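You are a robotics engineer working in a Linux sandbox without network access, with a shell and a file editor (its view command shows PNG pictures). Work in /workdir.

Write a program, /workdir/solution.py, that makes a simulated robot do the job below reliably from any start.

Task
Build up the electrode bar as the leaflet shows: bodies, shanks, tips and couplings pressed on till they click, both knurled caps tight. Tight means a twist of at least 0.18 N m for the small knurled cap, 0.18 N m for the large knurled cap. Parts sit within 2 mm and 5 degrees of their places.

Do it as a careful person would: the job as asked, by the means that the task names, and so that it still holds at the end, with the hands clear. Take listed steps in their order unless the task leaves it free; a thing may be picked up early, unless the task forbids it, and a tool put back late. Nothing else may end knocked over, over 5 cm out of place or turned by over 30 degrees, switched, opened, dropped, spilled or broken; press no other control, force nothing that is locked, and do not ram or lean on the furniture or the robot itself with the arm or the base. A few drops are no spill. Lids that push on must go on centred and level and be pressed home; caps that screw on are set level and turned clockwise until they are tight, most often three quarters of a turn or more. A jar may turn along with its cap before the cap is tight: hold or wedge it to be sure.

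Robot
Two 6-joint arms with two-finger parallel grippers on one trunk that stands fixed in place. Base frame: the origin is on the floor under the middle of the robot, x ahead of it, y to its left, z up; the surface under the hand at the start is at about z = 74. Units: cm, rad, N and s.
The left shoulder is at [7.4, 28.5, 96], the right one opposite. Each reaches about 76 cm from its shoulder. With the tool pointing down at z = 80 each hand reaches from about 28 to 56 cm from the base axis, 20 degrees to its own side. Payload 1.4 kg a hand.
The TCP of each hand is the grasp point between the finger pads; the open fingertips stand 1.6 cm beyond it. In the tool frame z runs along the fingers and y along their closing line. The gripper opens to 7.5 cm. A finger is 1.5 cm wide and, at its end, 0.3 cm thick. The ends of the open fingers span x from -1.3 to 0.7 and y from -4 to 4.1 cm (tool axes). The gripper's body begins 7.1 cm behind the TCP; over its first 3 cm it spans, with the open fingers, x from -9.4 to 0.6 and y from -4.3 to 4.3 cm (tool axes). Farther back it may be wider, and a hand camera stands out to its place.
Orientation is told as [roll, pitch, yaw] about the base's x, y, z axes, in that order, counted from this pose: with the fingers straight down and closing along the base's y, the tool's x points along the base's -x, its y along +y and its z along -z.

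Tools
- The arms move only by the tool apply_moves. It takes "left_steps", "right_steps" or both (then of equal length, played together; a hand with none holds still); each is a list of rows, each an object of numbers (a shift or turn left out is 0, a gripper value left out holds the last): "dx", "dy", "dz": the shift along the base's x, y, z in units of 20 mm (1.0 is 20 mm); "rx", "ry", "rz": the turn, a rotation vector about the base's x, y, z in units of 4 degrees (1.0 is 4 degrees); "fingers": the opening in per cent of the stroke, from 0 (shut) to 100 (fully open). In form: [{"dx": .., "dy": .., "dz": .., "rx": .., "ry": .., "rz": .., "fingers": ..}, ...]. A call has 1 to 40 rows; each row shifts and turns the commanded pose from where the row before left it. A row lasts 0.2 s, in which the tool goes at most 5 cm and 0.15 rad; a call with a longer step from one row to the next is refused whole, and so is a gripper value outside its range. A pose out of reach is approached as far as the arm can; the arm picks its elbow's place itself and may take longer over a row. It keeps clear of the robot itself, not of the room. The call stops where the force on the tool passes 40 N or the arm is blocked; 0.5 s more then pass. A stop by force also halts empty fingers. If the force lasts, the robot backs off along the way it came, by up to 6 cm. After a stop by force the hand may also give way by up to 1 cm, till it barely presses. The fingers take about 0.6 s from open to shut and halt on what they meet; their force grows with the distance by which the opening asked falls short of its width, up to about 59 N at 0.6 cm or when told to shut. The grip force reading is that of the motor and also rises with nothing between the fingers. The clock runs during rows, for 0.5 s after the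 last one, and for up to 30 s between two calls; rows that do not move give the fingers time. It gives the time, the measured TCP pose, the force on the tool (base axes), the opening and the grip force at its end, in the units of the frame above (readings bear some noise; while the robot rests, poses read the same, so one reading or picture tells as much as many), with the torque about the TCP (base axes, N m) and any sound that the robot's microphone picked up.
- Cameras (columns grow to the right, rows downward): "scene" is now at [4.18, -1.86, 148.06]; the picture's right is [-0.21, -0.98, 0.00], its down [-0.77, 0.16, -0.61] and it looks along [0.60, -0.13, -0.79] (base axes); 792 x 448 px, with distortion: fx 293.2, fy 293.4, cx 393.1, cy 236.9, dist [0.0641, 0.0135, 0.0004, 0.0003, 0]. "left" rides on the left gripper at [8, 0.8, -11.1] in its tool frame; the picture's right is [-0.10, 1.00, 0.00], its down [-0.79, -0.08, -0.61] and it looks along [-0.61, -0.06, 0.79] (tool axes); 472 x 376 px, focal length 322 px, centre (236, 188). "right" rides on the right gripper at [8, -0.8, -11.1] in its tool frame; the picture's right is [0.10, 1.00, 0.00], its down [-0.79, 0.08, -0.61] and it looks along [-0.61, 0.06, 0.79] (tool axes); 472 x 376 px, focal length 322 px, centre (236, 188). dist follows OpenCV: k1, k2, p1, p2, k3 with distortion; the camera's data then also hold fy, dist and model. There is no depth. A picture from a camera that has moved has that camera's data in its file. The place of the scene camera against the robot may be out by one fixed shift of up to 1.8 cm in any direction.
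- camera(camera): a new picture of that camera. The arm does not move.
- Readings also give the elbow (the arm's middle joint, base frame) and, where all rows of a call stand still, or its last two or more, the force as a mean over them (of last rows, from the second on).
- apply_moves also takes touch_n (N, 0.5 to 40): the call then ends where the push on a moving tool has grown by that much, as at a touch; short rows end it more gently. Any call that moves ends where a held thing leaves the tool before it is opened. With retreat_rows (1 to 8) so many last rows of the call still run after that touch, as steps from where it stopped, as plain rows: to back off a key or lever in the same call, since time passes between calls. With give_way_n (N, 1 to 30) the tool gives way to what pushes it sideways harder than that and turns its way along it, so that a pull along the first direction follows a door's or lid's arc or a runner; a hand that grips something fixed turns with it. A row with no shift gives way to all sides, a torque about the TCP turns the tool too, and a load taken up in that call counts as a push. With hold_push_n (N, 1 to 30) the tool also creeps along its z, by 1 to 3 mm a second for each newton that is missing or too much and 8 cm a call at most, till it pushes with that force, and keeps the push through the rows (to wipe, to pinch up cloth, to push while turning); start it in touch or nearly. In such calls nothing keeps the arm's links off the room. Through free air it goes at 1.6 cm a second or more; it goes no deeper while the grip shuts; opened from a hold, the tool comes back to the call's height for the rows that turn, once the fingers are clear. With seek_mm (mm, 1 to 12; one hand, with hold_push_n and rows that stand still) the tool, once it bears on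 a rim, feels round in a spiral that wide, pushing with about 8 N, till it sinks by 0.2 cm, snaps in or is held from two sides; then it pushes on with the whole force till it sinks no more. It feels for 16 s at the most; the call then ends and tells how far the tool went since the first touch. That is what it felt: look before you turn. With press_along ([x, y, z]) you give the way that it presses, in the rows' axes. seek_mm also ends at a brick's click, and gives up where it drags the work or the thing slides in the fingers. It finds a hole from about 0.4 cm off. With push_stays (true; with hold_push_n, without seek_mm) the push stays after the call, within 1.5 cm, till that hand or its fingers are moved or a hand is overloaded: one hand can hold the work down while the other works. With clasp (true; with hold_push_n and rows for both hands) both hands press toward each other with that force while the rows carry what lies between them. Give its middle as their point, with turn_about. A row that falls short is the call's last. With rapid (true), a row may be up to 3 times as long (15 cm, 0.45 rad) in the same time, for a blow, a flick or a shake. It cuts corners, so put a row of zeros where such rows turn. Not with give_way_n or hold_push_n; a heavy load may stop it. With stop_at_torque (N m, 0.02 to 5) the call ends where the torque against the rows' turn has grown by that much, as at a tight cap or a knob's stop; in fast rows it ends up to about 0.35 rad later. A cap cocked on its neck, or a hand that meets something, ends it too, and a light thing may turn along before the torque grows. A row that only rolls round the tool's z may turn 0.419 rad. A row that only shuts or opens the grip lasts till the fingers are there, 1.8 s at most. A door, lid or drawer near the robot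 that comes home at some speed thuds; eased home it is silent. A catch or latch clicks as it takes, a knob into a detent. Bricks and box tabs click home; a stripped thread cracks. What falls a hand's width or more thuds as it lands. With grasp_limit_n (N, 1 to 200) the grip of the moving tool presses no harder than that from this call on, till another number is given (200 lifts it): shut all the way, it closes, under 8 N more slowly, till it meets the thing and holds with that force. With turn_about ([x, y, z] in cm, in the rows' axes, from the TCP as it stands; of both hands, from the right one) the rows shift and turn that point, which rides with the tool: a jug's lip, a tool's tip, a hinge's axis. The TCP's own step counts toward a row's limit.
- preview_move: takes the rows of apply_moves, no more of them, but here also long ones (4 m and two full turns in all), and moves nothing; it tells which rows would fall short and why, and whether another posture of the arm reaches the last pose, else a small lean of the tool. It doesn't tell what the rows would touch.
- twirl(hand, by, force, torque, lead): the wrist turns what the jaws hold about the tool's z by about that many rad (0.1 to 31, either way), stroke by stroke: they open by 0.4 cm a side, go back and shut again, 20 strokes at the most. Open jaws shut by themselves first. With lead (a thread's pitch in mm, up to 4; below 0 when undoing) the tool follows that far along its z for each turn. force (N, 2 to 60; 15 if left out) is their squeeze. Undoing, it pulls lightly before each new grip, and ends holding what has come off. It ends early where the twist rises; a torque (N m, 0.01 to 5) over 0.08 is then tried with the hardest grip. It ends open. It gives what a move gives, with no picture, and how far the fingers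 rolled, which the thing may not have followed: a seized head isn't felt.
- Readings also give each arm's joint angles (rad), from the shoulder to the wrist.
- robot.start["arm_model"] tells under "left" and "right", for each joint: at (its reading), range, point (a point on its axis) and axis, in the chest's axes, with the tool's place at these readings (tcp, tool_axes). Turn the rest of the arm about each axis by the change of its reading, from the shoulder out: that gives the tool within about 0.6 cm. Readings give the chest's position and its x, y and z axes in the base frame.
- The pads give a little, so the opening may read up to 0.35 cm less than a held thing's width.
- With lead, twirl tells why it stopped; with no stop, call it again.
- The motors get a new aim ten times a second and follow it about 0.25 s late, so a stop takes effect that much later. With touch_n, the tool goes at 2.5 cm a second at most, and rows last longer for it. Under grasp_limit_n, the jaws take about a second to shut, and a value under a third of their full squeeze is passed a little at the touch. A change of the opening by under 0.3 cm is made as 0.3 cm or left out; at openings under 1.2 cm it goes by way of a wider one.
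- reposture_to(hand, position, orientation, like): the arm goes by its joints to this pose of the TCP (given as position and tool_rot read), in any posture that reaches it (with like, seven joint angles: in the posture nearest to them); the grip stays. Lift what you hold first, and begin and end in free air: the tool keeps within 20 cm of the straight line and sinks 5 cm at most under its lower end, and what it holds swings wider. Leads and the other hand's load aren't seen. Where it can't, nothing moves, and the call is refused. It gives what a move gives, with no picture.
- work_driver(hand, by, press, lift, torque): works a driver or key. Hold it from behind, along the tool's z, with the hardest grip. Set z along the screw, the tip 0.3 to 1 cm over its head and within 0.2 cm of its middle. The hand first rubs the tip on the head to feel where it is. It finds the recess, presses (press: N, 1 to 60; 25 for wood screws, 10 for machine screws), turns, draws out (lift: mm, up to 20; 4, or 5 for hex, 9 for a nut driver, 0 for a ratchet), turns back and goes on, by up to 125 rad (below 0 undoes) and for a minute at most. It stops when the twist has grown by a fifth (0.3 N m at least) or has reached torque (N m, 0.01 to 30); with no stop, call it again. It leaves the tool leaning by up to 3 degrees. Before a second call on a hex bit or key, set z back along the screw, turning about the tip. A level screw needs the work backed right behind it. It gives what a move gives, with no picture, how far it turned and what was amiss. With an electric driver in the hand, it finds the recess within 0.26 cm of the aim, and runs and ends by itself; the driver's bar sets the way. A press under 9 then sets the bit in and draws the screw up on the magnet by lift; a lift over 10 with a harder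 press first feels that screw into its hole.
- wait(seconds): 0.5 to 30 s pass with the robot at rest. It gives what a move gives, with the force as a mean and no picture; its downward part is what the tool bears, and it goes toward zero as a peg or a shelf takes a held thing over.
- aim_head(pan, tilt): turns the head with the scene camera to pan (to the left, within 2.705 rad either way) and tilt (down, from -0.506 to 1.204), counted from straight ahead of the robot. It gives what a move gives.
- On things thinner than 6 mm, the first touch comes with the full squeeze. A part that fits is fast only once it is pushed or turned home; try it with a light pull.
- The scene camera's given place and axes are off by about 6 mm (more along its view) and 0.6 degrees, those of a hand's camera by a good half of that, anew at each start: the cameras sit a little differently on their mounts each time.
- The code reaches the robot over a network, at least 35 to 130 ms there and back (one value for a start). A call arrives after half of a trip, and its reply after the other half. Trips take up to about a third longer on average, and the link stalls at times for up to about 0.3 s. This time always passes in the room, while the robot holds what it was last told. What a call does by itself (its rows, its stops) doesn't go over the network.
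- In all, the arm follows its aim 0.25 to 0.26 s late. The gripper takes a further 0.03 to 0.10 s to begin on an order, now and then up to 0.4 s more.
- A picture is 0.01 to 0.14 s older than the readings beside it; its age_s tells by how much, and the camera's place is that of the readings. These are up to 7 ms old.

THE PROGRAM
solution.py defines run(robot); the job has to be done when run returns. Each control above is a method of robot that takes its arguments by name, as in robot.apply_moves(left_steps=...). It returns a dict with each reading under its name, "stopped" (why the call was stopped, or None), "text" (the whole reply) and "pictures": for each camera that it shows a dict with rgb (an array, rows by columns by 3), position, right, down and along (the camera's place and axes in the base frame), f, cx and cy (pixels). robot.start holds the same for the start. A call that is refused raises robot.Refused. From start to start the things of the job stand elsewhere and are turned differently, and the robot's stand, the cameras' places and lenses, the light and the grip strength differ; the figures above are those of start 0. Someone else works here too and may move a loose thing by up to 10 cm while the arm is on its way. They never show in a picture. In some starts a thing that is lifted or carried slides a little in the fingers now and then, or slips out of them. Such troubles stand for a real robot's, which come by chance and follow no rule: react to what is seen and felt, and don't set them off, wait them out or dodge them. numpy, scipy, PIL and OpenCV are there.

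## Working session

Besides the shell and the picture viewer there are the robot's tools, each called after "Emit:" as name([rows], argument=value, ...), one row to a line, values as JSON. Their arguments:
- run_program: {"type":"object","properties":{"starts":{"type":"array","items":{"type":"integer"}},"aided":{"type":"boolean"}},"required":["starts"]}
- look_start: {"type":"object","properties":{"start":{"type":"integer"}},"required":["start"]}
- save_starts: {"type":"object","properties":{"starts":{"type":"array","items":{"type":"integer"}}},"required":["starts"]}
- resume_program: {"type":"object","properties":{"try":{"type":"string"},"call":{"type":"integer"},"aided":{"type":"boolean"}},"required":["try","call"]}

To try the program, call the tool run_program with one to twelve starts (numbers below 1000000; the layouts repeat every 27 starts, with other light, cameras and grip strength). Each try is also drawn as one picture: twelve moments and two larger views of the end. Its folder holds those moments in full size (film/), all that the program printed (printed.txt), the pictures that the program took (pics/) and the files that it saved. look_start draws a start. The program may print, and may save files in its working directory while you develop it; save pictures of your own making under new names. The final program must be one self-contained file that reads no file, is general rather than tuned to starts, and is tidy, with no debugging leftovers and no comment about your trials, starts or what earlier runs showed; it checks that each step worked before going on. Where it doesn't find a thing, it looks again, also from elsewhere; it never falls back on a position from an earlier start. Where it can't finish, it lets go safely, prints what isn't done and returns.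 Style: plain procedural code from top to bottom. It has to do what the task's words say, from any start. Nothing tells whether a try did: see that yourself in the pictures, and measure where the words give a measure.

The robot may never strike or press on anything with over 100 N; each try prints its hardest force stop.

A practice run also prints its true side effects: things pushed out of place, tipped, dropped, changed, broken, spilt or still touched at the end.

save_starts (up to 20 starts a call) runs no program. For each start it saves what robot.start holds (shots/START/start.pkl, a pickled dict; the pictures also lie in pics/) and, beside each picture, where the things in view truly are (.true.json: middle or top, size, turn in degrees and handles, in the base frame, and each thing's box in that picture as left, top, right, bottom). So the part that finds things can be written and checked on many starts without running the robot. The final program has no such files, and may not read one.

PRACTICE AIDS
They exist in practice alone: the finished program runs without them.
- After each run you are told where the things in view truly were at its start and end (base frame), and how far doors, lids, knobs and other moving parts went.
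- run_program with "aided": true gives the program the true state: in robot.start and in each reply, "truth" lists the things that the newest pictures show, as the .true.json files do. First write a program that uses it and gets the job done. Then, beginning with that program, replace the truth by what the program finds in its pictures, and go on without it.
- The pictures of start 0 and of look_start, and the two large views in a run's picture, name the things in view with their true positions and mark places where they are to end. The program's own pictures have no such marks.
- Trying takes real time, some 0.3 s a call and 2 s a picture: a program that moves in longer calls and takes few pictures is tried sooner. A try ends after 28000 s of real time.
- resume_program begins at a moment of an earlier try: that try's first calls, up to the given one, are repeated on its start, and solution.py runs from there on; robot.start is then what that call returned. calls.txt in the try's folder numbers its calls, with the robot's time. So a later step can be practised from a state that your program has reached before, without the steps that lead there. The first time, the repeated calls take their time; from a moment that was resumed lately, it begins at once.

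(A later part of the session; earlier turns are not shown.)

```bash
cd /workdir && cat src/p7*
```

```text
# ---------------------------------------------------------------------------------------------- handling

def raised(station, height):
    return station[0] + height * UP, station[1]


def track(thing):
    """Sets a held part's pose from its hand's."""
    thing['pos'], thing['rot'] = compose(pose(holder_of(thing)), *thing['grasp'])
    return thing


def tool_for(thing, grasp, near):
    """The tool pose that holds the part by this grasp, turned round its axis as little as can be from a given one."""
    axis = (near[1] @ grasp[1])[:, 2]
    tilt = np.cross(axis, thing['rot'][:, 2])
    rot = turn(unit(tilt) * angle_between(axis, thing['rot'][:, 2])) @ near[1]
    return thing['pos'] - rot @ grasp[0], rot


def between_fingers(tool, thing):
    """The part's pose in the tool frame, once the fingers have centred it. Taken askew, it is likely to stay so."""
    pos, rot = relative(tool, thing['pos'], thing['rot'])
    if askew((pos, rot)):
        return pos, rot
    return pos * [1, 0, 1], about(1, np.arctan2(rot[0, 2], rot[2, 2]))


def slipped_out(thing):
    return ARM[holder_of(thing)]['gap'] < 2 * thing['drums'][:, 2].min() - 0.35


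def measure_held(thing, view, least=0.0):
    """Finds how a part sits in the fingers, from the picture of the hand that holds it. A change under the least is none."""
    if slipped_out(thing):
        raise Trouble(f"the {thing['name']} has slipped out")
    tool = view['tools'][view['name']]
    track(thing)
    mask = clutter(view, thing)[0]
    if thing['colour'] != 'ceramic':
        mask &= ~arm_mask(view, 4) | grown(mask & ~arm_mask(view, 4), 6)
    both = np.kron(np.eye(2), tool[1])
    prior = both @ spread(0.25, 0.08, 0.25, 0.01, 0.05, 0.01) @ both.T
    guesses = [thing, refine(thing, view, prior, (0.4, 0.25, 0.15), mask)]
    found = max((sharpen(guess, view, prior, thing, 0 * mask) for guess in guesses), key=lambda guess: guess['fit'])
    print('  held %.2f' % found['fit'], fmt(change_of(thing, found)[:3] @ tool[1]), '%.1fdeg' % np.degrees(change_of(thing, found)[3:] @ tool[1][:, 1]), off_truth(found), snap(view, found))  #D
    if found['fit'] > 0.5 and np.linalg.norm(found['pos'] - thing['pos']) >= least:
        thing['grasp'] = relative(tool, found['pos'], found['rot'])


def ahead_of_fingers(thing, view):
    """A loose part as the picture of a hand just over it shows it. The hand may be higher or lower than it is thought to be."""
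    prior, options = resting_prior(thing, 0.2, 0.3), []
    for lift in (0.0, -0.5, 0.5):
        guess = dict(thing, pos=thing['pos'] + lift * UP)
        rough = refine(guess, view, prior)
        found = dict(sharpen(rough, view, prior, guess, arm_mask(view)), rough=rough['fit'])
        options.append(dict(found, merit=found['rough'] + found['fit'] - 0.35 * np.sum(change_of(thing, found)[:3] ** 2 * [1, 1, 2])))
    return max(options, key=lambda option: option['merit'])


def over_seat(thing, view, bar):
    """The part as it best fits a picture at each height at which it may stand over its seat. Till it is pressed, it may lean."""
    seat, mask, prior = seat_of(thing['name'], bar), arm_mask(view), spread(0.08, 0.08, 0.08, 0.02, 0.02, 0.1)
    leans = [np.eye(3)] + [turn(0.085 * about(2, yaw)[0]) for yaw in ALL_ROUND[::4] if thing['name'].endswith(('body', 'shank'))]
    best = []
    for lift in np.arange(-0.3, seat['entries'][0] + 0.3, 0.3):
        sunk = max(seat['sunk'] - lift, 0.0) * (seat['sunk'] > 0)
        guesses = [dict(seat, pos=seat['pos'] + lift * UP, rot=lean @ seat['rot'], sunk=sunk, lift=lift) for lean in leans]
        found = [refine(guess, view, prior, (0.25, 0.15, 0.15), mask) if thing['colour'] == 'yellow'
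                 else sharpen(guess, view, prior, guess, mask) for guess in guesses]
        best.append(max(found, key=lambda guess: guess['fit'] - 40 * (1 - guess['rot'][2, 2])))
    print('  over', fmt([guess['fit'] for guess in best[:8]]), '%.2f' % best[1]['seen'], fmt(change_of(seat, best[1])[:3]), off_truth(thing), snap(view, best[1]))  #D
    return best, np.array([guess['fit'] * (guess['seen'] > 0.3) for guess in best])


def take(thing, hold):
    """Shuts a hand on a part, after a last look at it from between the fingers."""
    hand, arm = hold['hand'], ARM[hold['hand']]
    park(OTHER[hand])
    map_bench()
    travel(hand, *backed(*hold['tool'], BACK_OFF), hold['gap'])
    reach(hand, *backed(*hold['tool'], BACK_OFF), 0.3)
    view = photograph(hand)
    if thing['state'] == 'loose':
        found = ahead_of_fingers(thing, view)
        print('  take %.2f %.2f' % (found['rough'], found['fit']), fmt(change_of(thing, found)[:3]), off_truth(found), snap(view, found))  #D
        hidden = behind_blocks(skin_of(thing), view['pos']).mean() > 0.5
        found, there = (thing, True) if hidden else (found, found['rough'] > 0.4 and found['merit'] > 1.0)
    else:
        bar = local_bar(view)
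        found = dict(thing)
        found['pos'], found['rot'] = compose(bar, *relative(WORLD['bar'], thing['pos'], thing['rot']))
        there = thing['state'] != 'set' or over_seat(thing, view, bar)[1][:5].max() > 0.5
    if not there:
        thing['examined'] = False
        raise Trouble(f"the {thing['name']} isn't between the fingers")
    tool = tool_for(found, hold['grasp']['pose'], hold['tool'])
    rough, width = np.isnan(hold['grasp']['slant']), hold['grasp']['width']
    on_bench = rough and hand_room(*hold['tool'], width)[1] < 0.15
    reach(hand, *backed(*tool, 1.5), 0.2, step=1.0)
    reach(hand, *raised(tool, 0.4 * on_bench), 0.16, step=0.4, height=0.7)
    if on_bench:
        show(hand, 'over', tool)  #D
        must(bear_down(hand, tool, 2.0))
        show(hand, 'down', tool)  #D
    grasp = between_fingers(pose(hand), found)
    must(stay(hand, 1, 0.0, grasp_limit_n=15 if rough else 200))
    show(hand, 'shut %.2f' % width, tool)  #D
    if not (2 * thing['drums'][:, 2].min() if rough else width) - 0.3 < arm['gap'] < width + 0.3 + rough:
        thing.update(examined=False, upset=True, state='lost' if arm['gap'] < 0.3 else thing['state'])
        back_away(hand, max(hold['gap'], arm['gap'] + 0.9))
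        raise Trouble(f"the fingers didn't close on the {thing['name']}")
    thing['grasp'] = grasp
    arm.update(held=thing['name'], bearing=grasp[0] + grasp[1] @ thing['middle'])


def loosen(hand, gap, push=0.0):
    """Eases off to a light push and opens the fingers."""
    arm = ARM[hand]
    arm.update(weight=-push, trim=np.zeros(6))
    eased = command_for(hand, arm['q'])
    play(hand, straight(arm['command'], eased, 1.0) + [eased])
    stay(hand, 1, gap)
    arm['weight'] = 0.0


def back_away(hand, gap, push=0.0):
    """Lets go and draws the fingers back."""
    ARM[hand]['held'] = None
    loosen(hand, gap, push)
    move(hand, *backed(*pose(hand), BACK_OFF), step=1.0)


def pick(thing, hold):
    hand = hold['hand']
    take(thing, hold)
    height = lift_of(thing)
    thing.update(state='held', sunk=0.0)
    ARM[hand]['weight'] = weight_of(thing)
    must(move(hand, *raised(pose(hand), height), step=0.8, pause=2))
    measure_held(thing, photograph(hand))


def slide(thing, hold):
    """Pushes a lying part along the bench with the shut fingers."""
    hand, (pos, rot) = hold['hand'], hold['tool']
    park(OTHER[hand])
    map_bench()
    travel(hand, *backed(pos, rot, BACK_OFF), 0.0)
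    reach(hand, pos, rot, 0.2, step=0.5, height=1.0)
    show(hand, 'behind', (pos, rot))  #D
    thing.update(pos=thing['pos'] + hold['shift'] - 1.5 * unit(hold['shift']), examined=False)
    must(move(hand, pos + hold['shift'], rot, step=0.3, pause=2))
    show(hand, 'slid', (pos + hold['shift'], rot))  #D
    must(move(hand, *backed(pos + hold['shift'] - unit(hold['shift']), rot, 1.0), step=0.5))
    must(move(hand, *backed(*pose(hand), BACK_OFF), step=1.0))


def set_down(thing, hold, place):
    """Puts a held part on the bench, to be taken anew."""
    hand = hold['hand']
    travel(hand, *raised(hold['tool'], 2))
    reach(hand, *raised(hold['tool'], 2), 0.3)
    measure_held(thing, photograph(hand))
    tool = tool_for(place, thing['grasp'], hold['tool'])
    reach(hand, *raised(tool, 0.7), 0.2, step=0.8)
    must(move(hand, *raised(tool, -0.5), step=0.3, pause=1))
    show(hand, 'down', tool)  #D
    middle = middle_of(track(thing))
    thing.update(placed(thing, np.r_[middle[:2], middle_of(place)[2]], place['rot']), state='loose', examined=False)
    thing['upset'] |= askew(thing['grasp']) or stands(thing)
    back_away(hand, hold['gap'])


def local_bar(view):
    """The bar's pose as a hand's picture shows it. Near this posture it cancels what the arm's model misses."""
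    mask = arm_mask(view, 4)
    for thing in THINGS.values():
        if thing['state'] != 'lost' and thing['name'] != 'leaflet':
            mask |= grown(paint(np.zeros_like(mask), view, pieces_of(track(thing) if holder_of(thing) else thing)), 4)
    camera = sight_bar(view, mask)
    if camera is None:
        print('  no sighting')  #D
        return WORLD['bar']
    calibrate()
    place_view(view)
    return compose((view['pos'], view['rot']), *inverted(camera['pos'], camera['rot']))


CAP_PITCH, TIGHT = 0.15, 0.3
OFFSETS = np.stack(np.meshgrid(*[np.linspace(-0.8, 0.8, 41)] * 2, [0.0]), -1)[:, :, 0]


def bear_down(hand, station, force):
    """Pushes straight down with about this force, at a pose in which the held part is stopped."""
    arm = ARM[hand]
    weight, arm['weight'] = arm['weight'], -force
    command = command_for(hand, readings_for(hand, *station))
    arm['weight'] = weight
    return play(hand, straight(arm['command'], command, 0.7) + [command] * 4)


def snug(thing):
    return thing['name'].endswith(('tip', 'coupling'))


def peck(thing, hold, seat, entry):
    """Lowers a held part from just over a rim. Gives where it lands and how high over its seat. A snug one needs a push to start."""
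    hand = hold['hand']
    tool = tool_for(seat, thing['grasp'], hold['tool'])
    reach(hand, *raised(tool, entry + 0.55), 0.09, thing['grasp'][0], 0.3)
    before = track(thing)['pos'] - seat['pos']  #D
    must(move(hand, *raised(tool, max(entry - 1.0, -0.3)), step=0.2, pause=1))
    landing = track(thing)['pos']
    for force in (6, 11) if snug(thing) else ():
        must(bear_down(hand, pose(hand), force))
    print('  peck', entry, fmt((seat['pos'] - seat_of(thing['name'])['pos'])[:2]), 'from', fmt(before), 'to', fmt(track(thing)['pos'] - seat['pos']), 'F', fmt(ARM[hand]['force']))  #D
    return landing, track(thing)['pos'][2] - seat['pos'][2]


def draw_up(thing, seat, entry):
    """Lifts a held part straight off a rim, and looks whether it has shifted in the fingers."""
    hand = holder_of(thing)
    ARM[hand]['trim'] = np.zeros(6)
    must(move(hand, *raised(pose(hand), max(entry + 0.6 - (track(thing)['pos'] - seat['pos'])[2], 0.4)), step=0.4, pause=1))
    measure_held(thing, photograph(hand), 0.13)


def feel_for(thing, hold, seat, entry):
    """Tries a held part on a rim till it goes in, each time where the opening is now most likely. Gives the seat as found."""
    ahead = unit(np.cross(hold['tool'][1][:, 1], UP))
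    limit = entry - 0.45
    if snug(thing):
        limit = peck(thing, hold, dict(seat, pos=seat['pos'] + 0.6 * np.cross(UP, ahead)), entry)[1] - 0.28
        draw_up(thing, seat, entry)
    belief = (1 + ((OFFSETS ** 2).sum(-1) - 0.4 * (OFFSETS @ ahead) ** 2) / 0.25 ** 2) ** -2.5
    for _ in range(30):
        likely = np.unravel_index(cv2.GaussianBlur(belief, (0, 0), 2.5).argmax(), belief.shape)
        aim = dict(seat, pos=seat['pos'] + OFFSETS[likely])
        landing, height = peck(thing, hold, aim, entry)
        if height < limit or clicks_owed() < 0:
            return aim
        for miss, share in ((landing, 0.8), (aim['pos'], 0.4)):
            belief *= 1 - share * np.exp(-((seat['pos'] + OFFSETS - miss)[..., :2] ** 2).sum(-1) / 0.16 ** 2)
        draw_up(thing, seat, entry)
    draw_up(thing, seat, seat['entries'][0] + 0.7)
    raise Trouble(f"the {thing['name']} doesn't go in")


def insert(thing, hold):
    """Lowers a held part into or onto its place. It is let go there unless it can be pressed home in this hold."""
    hand = hold['hand']
    _, _, entries, fastening = STEPS[thing['name']]
    travel(hand, *raised(hold['tool'], entries[0] + 1.3))
    reach(hand, *raised(hold['tool'], entries[0] + 1.3), 0.3)
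    view = photograph(hand)
    seat = seat_of(thing['name'], local_bar(view))
    print('  seat', fmt(seat['pos'] - seat_of(thing['name'])['pos']), fmt(np.degrees(seat['rot'][:2, 2])))  #D
    measure_held(thing, view)
    for entry in entries:
        seat = feel_for(thing, hold, seat, entry)
    if not snug(thing) and 'tube' not in thing['name']:
        must(move(hand, *raised(tool_for(seat, thing['grasp'], hold['tool']), -0.5), step=0.4, pause=1))
    print('  in', fmt(track(thing)['pos'] - seat['pos']), 'F', fmt(ARM[hand]['force']))  #D
    thing.update(seat_of(thing['name']), state='set')
    if fastening != 'press' or lever(*pose(hand)) > 8:
        back_away(hand, hold['gap'])
        photograph(hand)  #D
        print('  left', off_truth(thing))  #D


def check(thing):
    """Looks whether a part that was let go is right down in its place. If it stands higher, it is to be taken again."""
    hand, views, fits = WORLD['aim'][0], [], []
    map_bench()
    for _ in range(4):
        views.append(look(hand, np.vstack(pieces_of(thing))[::7] + 0.5 * UP, 17, views) if views else photograph(hand))
        found, fit = over_seat(thing, views[-1], local_bar(views[-1]))
        fits.append(fit)
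        lifts = np.array([guess['lift'] for guess in found]) - 0.3 * snug(thing)
        lead = np.sum(fits, 0)[lifts < 0.4].max() - np.sum(fits, 0)[lifts > 0.8].max()
        if np.max(fits, 0)[lifts < 0.4].max() > 0.72 and lead > 0.08:
            return
    if np.max(fits) < 0.68:
        thing.update(state='lost', upset=True)
    elif lead < -0.3:
        thing.update(found[np.sum(fits, 0).argmax()], state='stuck')
    if thing['state'] != 'set':
        raise Trouble(f"the {thing['name']} isn't down in its place")


def clicks_owed():
    return sum(THINGS[name]['state'] == 'mounted' and step[3] == 'press' for name, step in STEPS.items()) - WORLD['clicks']


def push_home(thing):
    """Pushes a part straight down, harder and harder, till no click is missing."""
    if not holder_of(thing):
        take(thing, pressing_hold(thing))
    hand = holder_of(thing)
    station = pose(hand)
    r0 = ARM[hand]['read'][0]; print('  lever %.1f reach %.1f' % (lever(*station), np.linalg.norm(station[0][:2] - [6, 30 * SIDE[hand]])))  #D
    for force in (10, 15, 19, 23, 27, 30, 33, 36):
        if clicks_owed() < 0:
            break
        reply = bear_down(hand, station, force)
        print('  press', force, fmt(ARM[hand]['force']), fmt(reply[hand + '_moment']), 'moved', fmt(ARM[hand]['read'][0] - r0))  #D
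        if reply['stopped'] or np.linalg.norm(ARM[hand]['force']) > 35:
            break
    ARM[hand]['q'] = readings_for(hand, *station)
    back_away(hand, 2 * grip_drum(thing)[2] + 1.2, 2.0)
    photograph(hand)  #D
    print('  left', off_truth(thing))  #D


def press(thing):
    """Presses a part on till it clicks, and others again if one has popped loose. At a second failure it is taken off."""
    if holder_of(thing) or clicks_owed() >= 0:
        push_home(thing)
    tops = {step[0]: THINGS[name] for name, step in STEPS.items() if THINGS[name]['state'] == 'mounted' and step[3]}
    tops.pop(STEPS[thing['name']][0], None)
    for top in sorted(tops.values(), key=lambda top: np.linalg.norm(top['pos'] - thing['pos'])):
        if WORLD['popped'] and clicks_owed() >= 0 and thing.get('pressed'):
            push_home(top)
    if clicks_owed() >= 0:
        thing['pressed'] = thing.get('pressed', 0) + 1
        if thing['pressed'] % 2 == 0:
            thing['state'] = 'stuck'
        raise Trouble(f"the {thing['name']} didn't click")
    WORLD['popped'] = False


def advance(thing):
    """Does the next thing that a part needs."""
    if thing['state'] == 'lost':
        find_again(thing)
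    elif thing['state'] == 'set':
        for step in {'press': [press], 'screw': [check, screw], None: [check]}[STEPS[thing['name']][3]]:
            step(thing)
        thing['state'] = 'mounted'
    elif thing['state'] == 'loose' and not thing.get('examined'):
        examine(thing)
    else:
        leg = plan(thing, seat_of(thing['name']), holder_of(thing))
        print('  plan', described(leg))  #D
        if np.isinf(leg['cost']):
            raise Trouble(f"there is no way to bring the {thing['name']} to its place")
        if 'shift' in leg['pick']:
            slide(thing, leg['pick'])
        elif thing['state'] != 'held':
            pick(thing, leg['pick'])
        elif leg['place'] is None:
            insert(thing, leg['drop'])
        else:
            set_down(thing, leg['drop'], leg['place'])


def recover(thing):
    """After a step that failed: finds out whether a held part is still there, and gets the hand clear."""
    hand = holder_of(thing)
    if hand and slipped_out(thing):
        track(thing).update(state='lost', upset=True)
        ARM[hand].update(held=None, weight=0.0)
    elif hand and thing['state'] == 'held':
        move(hand, *raised(pose(hand), 1.5), step=0.8, pause=2)
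        measure_held(thing, photograph(hand))
    for hand, arm in ARM.items():
        if arm['held'] and THINGS[arm['held']]['state'] != 'held':
            back_away(hand, arm['gap'] + 1.2)
    if thing['state'] == 'set' and STEPS[thing['name']][3] == 'press':
        check(thing)


def mount(thing):
    """Sees a part through to its place. What goes wrong is tried again in another way, but not for ever."""
    step, troubles = advance, []
    for _ in range(70):
        try:
            if thing['state'] == 'set': save(thing['name'] + ' set')  #D
            step(thing)
            step = advance
        except Trouble as trouble:
            print('  TROUBLE', trouble, WORLD['robot'].n)  #D
            WORLD['failed'].append(WORLD['aim'])
            step, troubles = recover, troubles + [trouble]
        if thing['state'] == 'mounted':
            return
        if len(troubles) > 8:
            raise troubles[-1]
    raise Trouble(f"the {thing['name']} doesn't get to its place")


def screw(thing):
    """Turns a cap clockwise, stroke by stroke. Where the twist rises, it goes on by small steps till the cap is tight."""
    hold, stroke = turning_hold(thing)
    print('  turning', hold['hand'], np.degrees(hold['grasp']['slant']), hold['grasp']['level'], hold['cost'], np.degrees(stroke))  #D
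    take(thing, hold)
    hand, arm = hold['hand'], ARM[hold['hand']]
    pos, rot = pose(hand)
    axis = pos + rot @ arm['bearing']
    angles = np.arange(0, stroke, 0.05)
    twist = 0.0
    for _ in range(int(5 * 2 * np.pi / stroke)):
        arc = [(axis + spin @ (pos - axis), spin @ rot) for spin in about(2, -angles)]
        arm['weight'] = -4.0
        commands = [command_for(hand, readings_for(hand, *station)) for station in arc]
        play(hand, commands[:1])
        if play(hand, commands[::2] + commands[-1:], stop_at_torque=TIGHT)['stopped']:
            done = int(-turn_vector(pose(hand)[1] @ rot.T)[2] / 0.05)
            for command in commands[done + 1:done + 11]:
                twist = max(twist, play(hand, [command] * 3)[hand + '_moment'][2])
                print('    twist', twist, fmt(arm['force']))  #D
                if twist > 1.4 * TIGHT:
                    break
        turned = -turn_vector(pose(hand)[1] @ rot.T)[2]
        thing['turned'] = thing.get('turned', 0.0) + turned
        print('  stroke %.0f %.0f' % (np.degrees(turned), np.degrees(thing['turned'])), fmt(arm['force']), '%.2f' % (pose(hand)[0] - pos)[2])  #D
        if twist > 1.15 * TIGHT:
            break
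        loosen(hand, hold['gap'])
        follow(hand, arc[int(turned / 0.05)::-3])
        pos = pos - CAP_PITCH * turned / (2 * np.pi) * UP
        reach(hand, pos, rot, 0.15)
        must(stay(hand, 1, 0.0))
    back_away(hand, hold['gap'])
    photograph(hand)  #D
    print('  left', off_truth(thing), true_of(thing['name']))  #D
    if twist < TIGHT:
        raise Trouble(f"the {thing['name']} doesn't get tight")


# ---------------------------------------------------------------------------------------------- the job

def clear_away(hand):
    """Puts what a hand still holds on the bench, and takes the hand out of the way."""
    thing = THINGS.get(ARM[hand]['held'])
    map_bench()
    if thing and thing['state'] == 'held' and not slipped_out(thing):
        places, costs = free_places(thing)
        table = holds(hand, places, [present_grasp(thing)], 2, LEVEL)
        costs = costs + table['cost'][:, 0].min(1)
        if np.isfinite(costs.min()):
            set_down(thing, hold_in(table, costs.argmin(), 0), places[costs.argmin()])
    if ARM[hand]['held']:
        back_away(hand, ARM[hand]['gap'] + 1.2)
    park(hand)


def run(robot):
    wake(robot)
    try:
        survey()
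        report(); save('survey')  #D
        for name in STEPS:
            print('==', name, 't', robot.t)  #D
            mount(THINGS[name])
            save(name)  #D
    except (Trouble, robot.Refused) as trouble:
        print('Stopped:', trouble)
    for hand in ARM if 'heights' in WORLD else ():
        try:
            clear_away(hand)
        except (Trouble, robot.Refused) as trouble:
            print(f"The {hand} hand isn't parked:", trouble)
    undone = [name for name in STEPS if THINGS[name]['state'] != 'mounted']
    print('Not done: ' + ', '.join(undone) if undone else 'The electrode bar is built.')
    final()  #D
```

```bash
cd /workdir && cat src/p1* && cat src/p6*
```

```text
"""Builds up the electrode bar: bodies, bushes, pins, caps, tubes, shanks, tips and couplings.

Lengths are in cm and angles in rad. A pose is a pair (position, rotation matrix) in the base frame.
"""
from itertools import product

import cv2
import numpy as np
from scipy.spatial import ConvexHull
from scipy.spatial.transform import Rotation

# ---------------------------------------------------------------------------------------------- the robot

SIDE = {'left': 1.0, 'right': -1.0}
OTHER = {'left': 'right', 'right': 'left'}
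UP = np.array([0.0, 0.0, 1.0])
TOOL_DOWN = np.diag([-1.0, 1.0, -1.0])
JOINT_LOW = np.array([-2.583, -1.535, 0.035, -1.535, 0.035, -2.059])
JOINT_HIGH = np.array([3.019, 2.059, 3.054, 1.535, 3.106, 2.059])
JOINT_PLAY = np.radians([0.13, 0.0, 0.0, 0.0, 0.06, 0.04])
JOINT_LAG = np.radians([0.14, 0.42, 0.25, 0.15, 0.28, 0.22])
JOINT_DOUBT = np.radians([0.6, 1.1, 1.5, 1.1, 0.7, 0.8])
JOINT_STIFFNESS = np.array([80.0, 80.0, 80.0, 10.0, 10.0, 10.0])
UPPER_ARM, FOREARM, WRIST, FOREARM_BEND = 26.4, 25.22, 7.38, 0.2402
WRIST_TO_TCP = np.array([4.35, 0.0, 16.67])
STROKE = 7.5
TABLE = 74.0

WORLD = {}      # the robot, the bar, the furniture and the parts, as they are known now
ARM = {}        # for each hand: readings, command, calibration and what it holds


class Trouble(Exception):
    """A step didn't work; the caller may try it again."""


def unit(v):
    return v / np.maximum(np.linalg.norm(v, axis=-1, keepdims=True), 1e-9)


def turn(v):
    return Rotation.from_rotvec(v).as_matrix()


def turn_vector(m):
    return Rotation.from_matrix(m).as_rotvec()


def about(axis, angle):
    """Rotation matrices about a coordinate axis, for one angle or an array of them."""
    angle = np.asarray(angle, float)
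    i, j = (axis + 1) % 3, (axis + 2) % 3
    m = np.zeros(angle.shape + (3, 3))
    m[..., axis, axis] = 1
    m[..., i, i] = m[..., j, j] = np.cos(angle)
    m[..., j, i] = np.sin(angle)
    m[..., i, j] = -np.sin(angle)
    return m


def nearest_rotation(m):
    u, _, v = np.linalg.svd(m)
    return u @ v


def axis_frame(axis):
    """A rotation whose z is the given axis."""
    x = unit(np.cross(UP if abs(axis[2]) < 0.9 else [0, 1.0, 0], axis))
    return np.array([x, np.cross(axis, x), axis]).T


def angle_between(a, b):
    return np.arccos(np.clip(np.dot(a, b), -1, 1))


def tool_rotation(yaw, lean=0.0, roll=0.0):
    """Fingers down, turned by yaw, with the closing line tilted by roll, and leaning away from the camera's side."""
    return about(2, yaw) @ about(0, roll) @ about(1, -np.asarray(lean)) @ TOOL_DOWN


def chain(hand, q):
    """The tool's pose, and a point and the axis of each joint."""
    s = SIDE[hand]
    plane = about(2, -s * q[0])
    base = np.array([6, 30 * s, 96.0])
    shoulder = base + 2 * plane[:, 0]
    elbow = shoulder + UPPER_ARM * (plane @ about(1, q[1]))[:, 2]
    wrist = elbow + FOREARM * (plane @ about(1, q[1] + q[2] - FOREARM_BEND))[:, 2]
    link = plane @ about(1, q[1] + q[2] + q[3])
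    centre = wrist + WRIST * link[:, 2]
    rot = link @ about(0, -s * (q[4] - np.pi / 2)) @ about(2, -s * q[5])
    points = np.array([base, shoulder, elbow, wrist, centre, centre])
    axes = np.array([-s * UP, plane[:, 1], plane[:, 1], plane[:, 1], -s * link[:, 0], -s * rot[:, 2]])
    return centre + rot @ WRIST_TO_TCP, rot, points, axes


def forward(hand, q):
    return chain(hand, q)[:2]


def inverse(hand, pos, rot):
    """Joint angles for one pose or an array of poses. Out of reach, the elbow is straight."""
    s = SIDE[hand]
    d = pos - rot @ WRIST_TO_TCP - [6, 30 * s, 96.0]
    swing = np.arctan2(d[..., 1], d[..., 0])
    m = about(2, -swing) @ rot
    pitch = np.arctan2(m[..., 0, 2], m[..., 2, 2]) % (2 * np.pi)
    side = -np.arcsin(np.clip(m[..., 1, 2], -1, 1))
    m = about(0, -side) @ about(1, -pitch) @ m
    roll = np.arctan2(m[..., 1, 0], m[..., 0, 0])
    x = np.hypot(d[..., 0], d[..., 1]) - 2 - WRIST * np.sin(pitch)
    z = d[..., 2] - WRIST * np.cos(pitch)
    span = np.hypot(x, z)
    bend = np.arccos(np.clip((span ** 2 - UPPER_ARM ** 2 - FOREARM ** 2) / (2 * UPPER_ARM * FOREARM), -1, 1))
    lift = np.arctan2(x, z) - np.arctan2(FOREARM * np.sin(bend), UPPER_ARM + FOREARM * np.cos(bend))
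    elbow = bend + FOREARM_BEND
    return np.stack(np.broadcast_arrays(-s * swing, lift, elbow, pitch - lift - elbow, np.pi / 2 - s * side, -s * roll), -1)


def sag(q):
    """How far the hand's weight turns the wrist beyond its reading."""
    return np.multiply.outer(np.tanh(3 * np.sin(q[..., 1:4].sum(-1))), [0, 0, 0, 0.0055, 0, 0])


def true_chain(hand, q):
    """The chain as it truly stands at these readings."""
    q = q + ARM[hand]['offset']
    pos, rot, points, axes = chain(hand, q + sag(q))
    shift, tilt = ARM[hand]['base']
    return shift + tilt @ pos, tilt @ rot, shift + points @ tilt.T, axes @ tilt.T


def readings_for(hand, pos, rot):
    """The joint readings at which the tool is truly at this pose."""
    shift, tilt = ARM[hand]['base']
    q = inverse(hand, (pos - shift) @ tilt, tilt.T @ rot)
    return q - sag(q - sag(q)) - ARM[hand]['offset']


def ease(hand, pos, rot):
    """How well the arm reaches a pose: below 0 not at all, from 1 on with room to spare."""
    q = readings_for(hand, pos, rot)
    room = np.minimum(q - JOINT_LOW, JOINT_HIGH - q)
    room[..., 4] -= 0.25
    room[..., 2] = np.minimum(q[..., 2] - FOREARM_BEND - 0.2, 2.85 - q[..., 2]) / 2
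    eye = pos + rot @ ARM[hand]['mount'][0]
    from_trunk = np.hypot(eye[..., 0] - 6, np.maximum(np.abs(eye[..., 1]) - 30, 0)) - 10.5
    return np.minimum((room.min(-1) - 0.05) / 0.2, from_trunk / 2)


# ---------------------------------------------------------------------------------------------- moving

def note(reply):
    """Keeps the readings of a reply, and counts the fits that click home or pop loose."""
    heard = str(reply.get('heard'))
    WORLD['clicks'] += heard.count('snap') - heard.count('pop')
    WORLD['popped'] |= 'pop' in heard
    for hand, arm in ARM.items():
        if hand + '_position' not in reply:
            continue
        rot = Rotation.from_euler('xyz', reply[hand + '_tool_rot']).as_matrix() @ TOOL_DOWN
        arm['read'] = (np.array(reply[hand + '_position'], float), rot)
        q = inverse(hand, *arm['read'])
        arm['slack'] = np.clip(arm['slack'] - (q - arm.get('q', q)), -JOINT_PLAY, JOINT_PLAY)
        arm['q'] = q
        arm['gap'] = reply[hand + '_finger_gap']
        arm['force'] = np.array(reply[hand + '_force'], float)
    return reply


def pose(hand):
    """Where the tool truly is."""
    arm = ARM[hand]
    return true_chain(hand, arm['q'] + arm['slack'])[:2]


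def command_for(hand, q):
    """The command under which the soft joints come to these readings, with the weight that the hand bears."""
    pos, rot, points, axes = true_chain(hand, q)
    levers = np.cross(axes, pos + rot @ ARM[hand]['bearing'] - points)[:, 2] / 100
    return forward(hand, q + levers * ARM[hand]['weight'] / JOINT_STIFFNESS)


def straight(start, end, step):
    """The poses along a straight line."""
    spin = turn_vector(end[1] @ start[1].T)
    count = int(max(np.linalg.norm(end[0] - start[0]) / step, np.linalg.norm(spin) / 0.145)) + 1
    return [(start[0] + t * (end[0] - start[0]), turn(t * spin) @ start[1]) for t in np.arange(1, count + 1) / count]


def jointwise(hand, q0, q1):
    """The commands along an even movement of the joints."""
    fine = [forward(hand, q0 + t * (q1 - q0)) for t in np.linspace(0, 1, 9)]
    longest = max(max(np.linalg.norm(a[0] - b[0]) / 4.2, np.linalg.norm(turn_vector(a[1] @ b[1].T)) / 0.135)
                  for a, b in zip(fine, fine[1:]))
    count = int(8 * longest) + 1
    return [command_for(hand, q0 + t * (q1 - q0)) for t in np.arange(1, count + 1) / count]


def play(hand, path, gap=None, **options):
    """Leads a hand's command along a path. After a stop the command is where the hand is."""
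    arm, rows = ARM[hand], []
    for station in path:
        for pos, rot in straight(arm['command'], station, 4.8):
            step = np.r_[(pos - arm['command'][0]) / 2, np.degrees(turn_vector(rot @ arm['command'][1].T)) / 4]
            rows.append(dict(zip(('dx', 'dy', 'dz', 'rx', 'ry', 'rz'), step.tolist())))
            if gap is not None:
                rows[-1]['fingers'] = float(np.clip(100 * gap / STROKE, 0, 100))
            arm['command'] = (pos, rot)
    for first in range(0, len(rows), 40):
        reply = note(WORLD['robot'].apply_moves(**{hand + '_steps': rows[first:first + 40]}, **options))
        if reply['stopped'] or 'out of reach' in reply['text']:
            arm['command'] = arm['read']
            break
    return reply


def must(reply):
    if reply['stopped']:
        raise Trouble(reply['stopped'])


def follow(hand, poses, gap=None, pause=0, **options):
    """Leads the tool through poses nearby, pushing each joint by as much as its friction makes it lag."""
    arm = ARM[hand]
    angles = np.array([readings_for(hand, *station) for station in poses])
    way = angles[-1] - arm['q'] - arm['slack']
    extra = arm['trim'] + (JOINT_LAG + JOINT_PLAY) * np.clip(2 * way / JOINT_LAG, -1, 1)
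    path = [command_for(hand, q + extra) for q in angles]
    return play(hand, path + path[-1:] * pause, gap, **options)


def move(hand, pos, rot, gap=None, step=2.0, pause=0, **options):
    return follow(hand, straight(pose(hand), (pos, rot), step), gap, pause, **options)


def reach(hand, pos, rot, tolerance, point=np.zeros(3), step=2.0, height=0.4):
    """Moves to a pose nearby, and corrects till a point of the tool is there. Its height matters by the given share."""
    arm = ARM[hand]
    for _ in range(6):
        must(move(hand, pos, rot, step=step, pause=1))
        now, step = pose(hand), 0.15
        if np.linalg.norm((now[0] - pos + (now[1] - rot) @ point) * [1, 1, height]) < tolerance:
            break
        arm['trim'] = np.clip(arm['trim'] + 0.4 * (readings_for(hand, pos, rot) - arm['q'] - arm['slack']), -0.03, 0.03)


def arrive(hand, q, lag):
    """Makes sure that a hand in free air has come to these readings. If not, its command isn't what it was thought to be."""
    arm = ARM[hand]
    if (np.abs(q - lag - arm['q']) > JOINT_DOUBT).any():
        before = np.degrees(q - lag - arm['q'])  #D
        stay(hand)
        if (np.abs(q - lag - arm['q']) > JOINT_DOUBT).any():
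            print('  resync', hand[0], fmt(before), fmt(np.degrees(q - lag - arm['q'])), 'bend %.0f' % np.degrees(q[2] - FOREARM_BEND), WORLD['robot'].n)  #D
            arm['command'] = command_for(hand, arm['q'] + lag)
            must(play(hand, straight(arm['command'], command_for(hand, q), 1.0)))


def stay(hand, rows=2, gap=None, **options):
    return play(hand, [ARM[hand]['command']] * rows, gap, **options)


# ---------------------------------------------------------------------------------------------- looking round

def wake(robot):
    WORLD.update(robot=robot, lens={}, clicks=0, popped=False, failed=[], sweeps=0)
    for name, shape in SHAPES.items():
        THINGS[name] = dict(shape, name=name, state='lost', pos=np.zeros(3), rot=np.eye(3), sunk=0.0, upset=False, misses=[])
    for hand in SIDE:
        ARM[hand] = dict(offset=np.zeros(6), base=(np.zeros(3), np.eye(3)), mount=nominal_mount(hand), sightings=[], calibrated=False,
                         slack=np.zeros(6), trim=np.zeros(6), held=None, weight=0.0, bearing=np.zeros(3))
    note(robot.start)
    for hand, arm in ARM.items():
        arm['command'] = arm['read']
        view = make_view(hand, robot.start['pictures'][hand])
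        WORLD['lens'][hand] = dict(f=view['f'], centre=view['centre'], dist=None, size=view['image'].shape[:2])
        fit_mount(hand, [view])


def look(hand, points, distance, earlier=(), gap=0.0):
    """Takes a picture of these points with an empty hand."""
    park(OTHER[hand])
    for _ in range(4):
        station = viewpoint(hand, points, distance, earlier, gap)
        try:
            travel(hand, *station, gap)
        except Trouble:
            WORLD['failed'].append(WORLD['aim'])
            continue
        stay(hand, 1)
        return photograph(hand)
    raise Trouble(f"the {hand} hand can't get to a place to look from")


def patch(middle, half):
    """Points on the bench round a place."""
    steps = np.linspace(-half, half, 5)
    return np.array([(middle[0] + x, middle[1] + y, TABLE + 1.5) for x in steps for y in steps])


def nearer_hand(point):
    return 'left' if point[1] > 0 else 'right'


def find_furniture(scene):
    """Finds the leaflet and the holders in a picture from the head."""
    place_view(scene)
    for name in FURNITURE:
        THINGS[name]['state'] = 'lost'
    for name in FURNITURE:
        search([name], [scene])
    map_bench()


def calibrate_hand(hand):
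    """Looks at the bar from several sides to learn where the hand truly is. Gives the pictures."""
    arm, views = ARM[hand], []
    line = np.stack(np.meshgrid((-3, 3), np.linspace(-16, 16, 9), [BAR_TOP]), -1).reshape(-1, 3)
    for distance, gap in ((33, 7.5), (28, 1.4), (26, 3.5), (26, 1.4), (30, 1.4), (34, 1.4), (24, 2.5), (32, 2.5), (28, 2.5)):
        near = line[line[:, 1] * SIDE[hand] > (-20 if distance > 29 else -5)]
        views.append(look(hand, carried(*WORLD['bar'], near), distance, views, gap))
        fit_mount(hand, views)
        place_view(views[-1])
        sight_bar(views[-1], arm_mask(views[-1], 6))
        calibrate()
        arm['calibrated'] = len(arm['sightings']) > 3
        if arm['calibrated']:
            return views
    raise Trouble(f"the {hand} hand can't be calibrated")


def shows(view, points):
    """Which of these points a picture shows well."""
    near = np.linalg.norm(points - view['pos'], axis=1) < 48
    return near & unmasked(framed(arm_mask(view, 10)), project(view, points)) & in_sight(points, view['pos'])


def sweep(hand, views):
    """Adds pictures till each free spot of the bench on this hand's side is in two of them."""
    x, y = np.meshgrid(np.arange(29, 77, 2.5), WORLD['bar'][0][1] + np.arange(-47.5, 46, 2.5))
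    spots = np.stack([x, y, np.full(x.shape, TABLE + 1.2)], -1).reshape(-1, 3)
    spots = spots[(spots[:, 1] * SIDE[hand] > 0) & in_reach(spots, 72)]
    spots = spots[WORLD['heights'][(*heights_at(spots), 2)] < TABLE + 1]
    near = np.linalg.norm(spots[:, None] - spots, axis=2) < 13
    shown = [shows(view, spots) for view in views]
    need = 2.0 - sum(shown, np.zeros(len(spots)))
    for _ in range(12):
        wanted = near @ np.maximum(need, 0) ** 2
        if wanted.max() < 7:
            return
        chosen = near[wanted.argmax()] & (need > 0)
        earlier = [view for view, seen in zip(views, shown) if seen[chosen].mean() > 0.5]
        views.append(look(hand, spots[chosen], (30, 25, 35)[WORLD['sweeps'] % 3], earlier))
        shown.append(shows(views[-1], spots))
        need -= np.maximum(shown[-1], 0.4 * chosen)


def review(view):
    """Loose things are lost where a picture shows the bare bench in their place, and nothing of their colour near it."""
    bare = evidence(view, 'bench') > 0
    for thing in THINGS.values():
        distance = np.linalg.norm(middle_of(thing) - view['pos'])
        if thing['state'] == 'loose' and thing['name'] != 'leaflet' and distance < 36 and in_picture(view, middle_of(thing), -2):
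            area = paint(np.zeros(bare.shape, np.uint8), view, pieces_of(thing))
            left = (evidence(view, thing['colour']) > 0)[grown(area, int(view['f'] / distance)) > 0].sum()
            if bare[area > 0].mean() > 0.6 and left < 0.25 * area.sum():
                print('  review lost', thing['name'], off_truth(thing), snap(view, thing))  #D
                thing['state'] = 'lost'


def look_round():
    """Turns the head till it sees the bar. Gives that picture."""
    for pan in (-0.1, -0.5, 0.3):
        note(WORLD['robot'].aim_head(pan=pan, tilt=0.98))
        scene = photograph('scene')
        if find_bar(scene):
            return scene
    raise Trouble('the bar is nowhere to be seen')


def survey():
    """Calibrates both hands and finds everything on the bench."""
    for hand in ('right', 'left'):
        must(play(hand, jointwise(hand, ARM[hand]['q'], readings_for(hand, *parking(hand)))))
    scene, views = look_round(), []
    find_furniture(scene)
    for hand in ARM:
        views += calibrate_hand(hand)
        for view in views:
            place_view(view)
        find_furniture(scene)
        sweep(hand, views)
    for name in FURNITURE:
        THINGS[name].update(settle(THINGS[name], views + [scene]))
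    search(list(STEPS), views)
    found = [middle_of(thing)[:2] for thing in THINGS.values() if thing['state'] == 'loose' and thing['name'] != 'leaflet']
    WORLD['floor'] = ConvexHull(np.vstack(found + [bar_pieces()[1][:, :2]])).equations
    map_bench()


def lost_things():
    return [name for name, thing in THINGS.items() if thing['state'] == 'lost' and name != 'leaflet']


def find_again(thing):
    """Looks for a lost thing where it was last, then round that place, then all over the bench."""
    last = middle_of(THINGS['black holder'] if 'tube' in thing['name'] and not thing['pos'].any() else thing)
    views = []
    map_bench()
    for half, distance in ((6, 22), (12, 32), (12, 28)) if last[0] > 20 else ():
        views.append(look(nearer_hand(last), patch(last, half), distance, views))
        review(views[-1])
        thing['upset'] |= len(views) == 3
        search(lost_things(), views)
        if thing['state'] != 'lost':
            return
    for hand in ARM:
        park(hand)
    find_furniture(photograph('scene'))
    WORLD['sweeps'] += 1
    for hand in (nearer_hand(last), OTHER[nearer_hand(last)]):
        sweep(hand, views)
        thing['upset'] |= WORLD['sweeps'] > 1
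        search(lost_things(), views)
        if thing['state'] != 'lost':
            return
    raise Trouble(f"the {thing['name']} is nowhere to be seen")


def examine(thing):
    """Takes close looks at a loose part, till it is plain how it lies. If it isn't there, it is lost."""
    views = []
    for _ in range(3):
        map_bench()
        points = np.vstack(pieces_of(thing))[::7]
        views.append(look(nearer_hand(points[0]), points + 0.3 * UP, 19, views))
        review(views[-1])
        found = settle(thing, views)
        print('  examine', fmt(middle_of(found)), 'fit %.2f seen %.2f lead %.2f' % (found['fit'], found['seen'], found['lead']), off_truth(found), snap(views[-1], found))  #D
        plain = found['fit'] > 0.5 and found['seen'] > 0.4
        if plain:
            thing.update(found, state='loose', examined=True)
        sure = found['lead'] > 0.1 and (len(views) > 1 or thing['sunk'] or not near_blocks(points))
        if sure if plain else found['seen'] > 0.4:
            break
    if not plain:
        thing.update(state='lost', misses=thing['misses'] + [middle_of(thing)])
    search(lost_things(), views)
```

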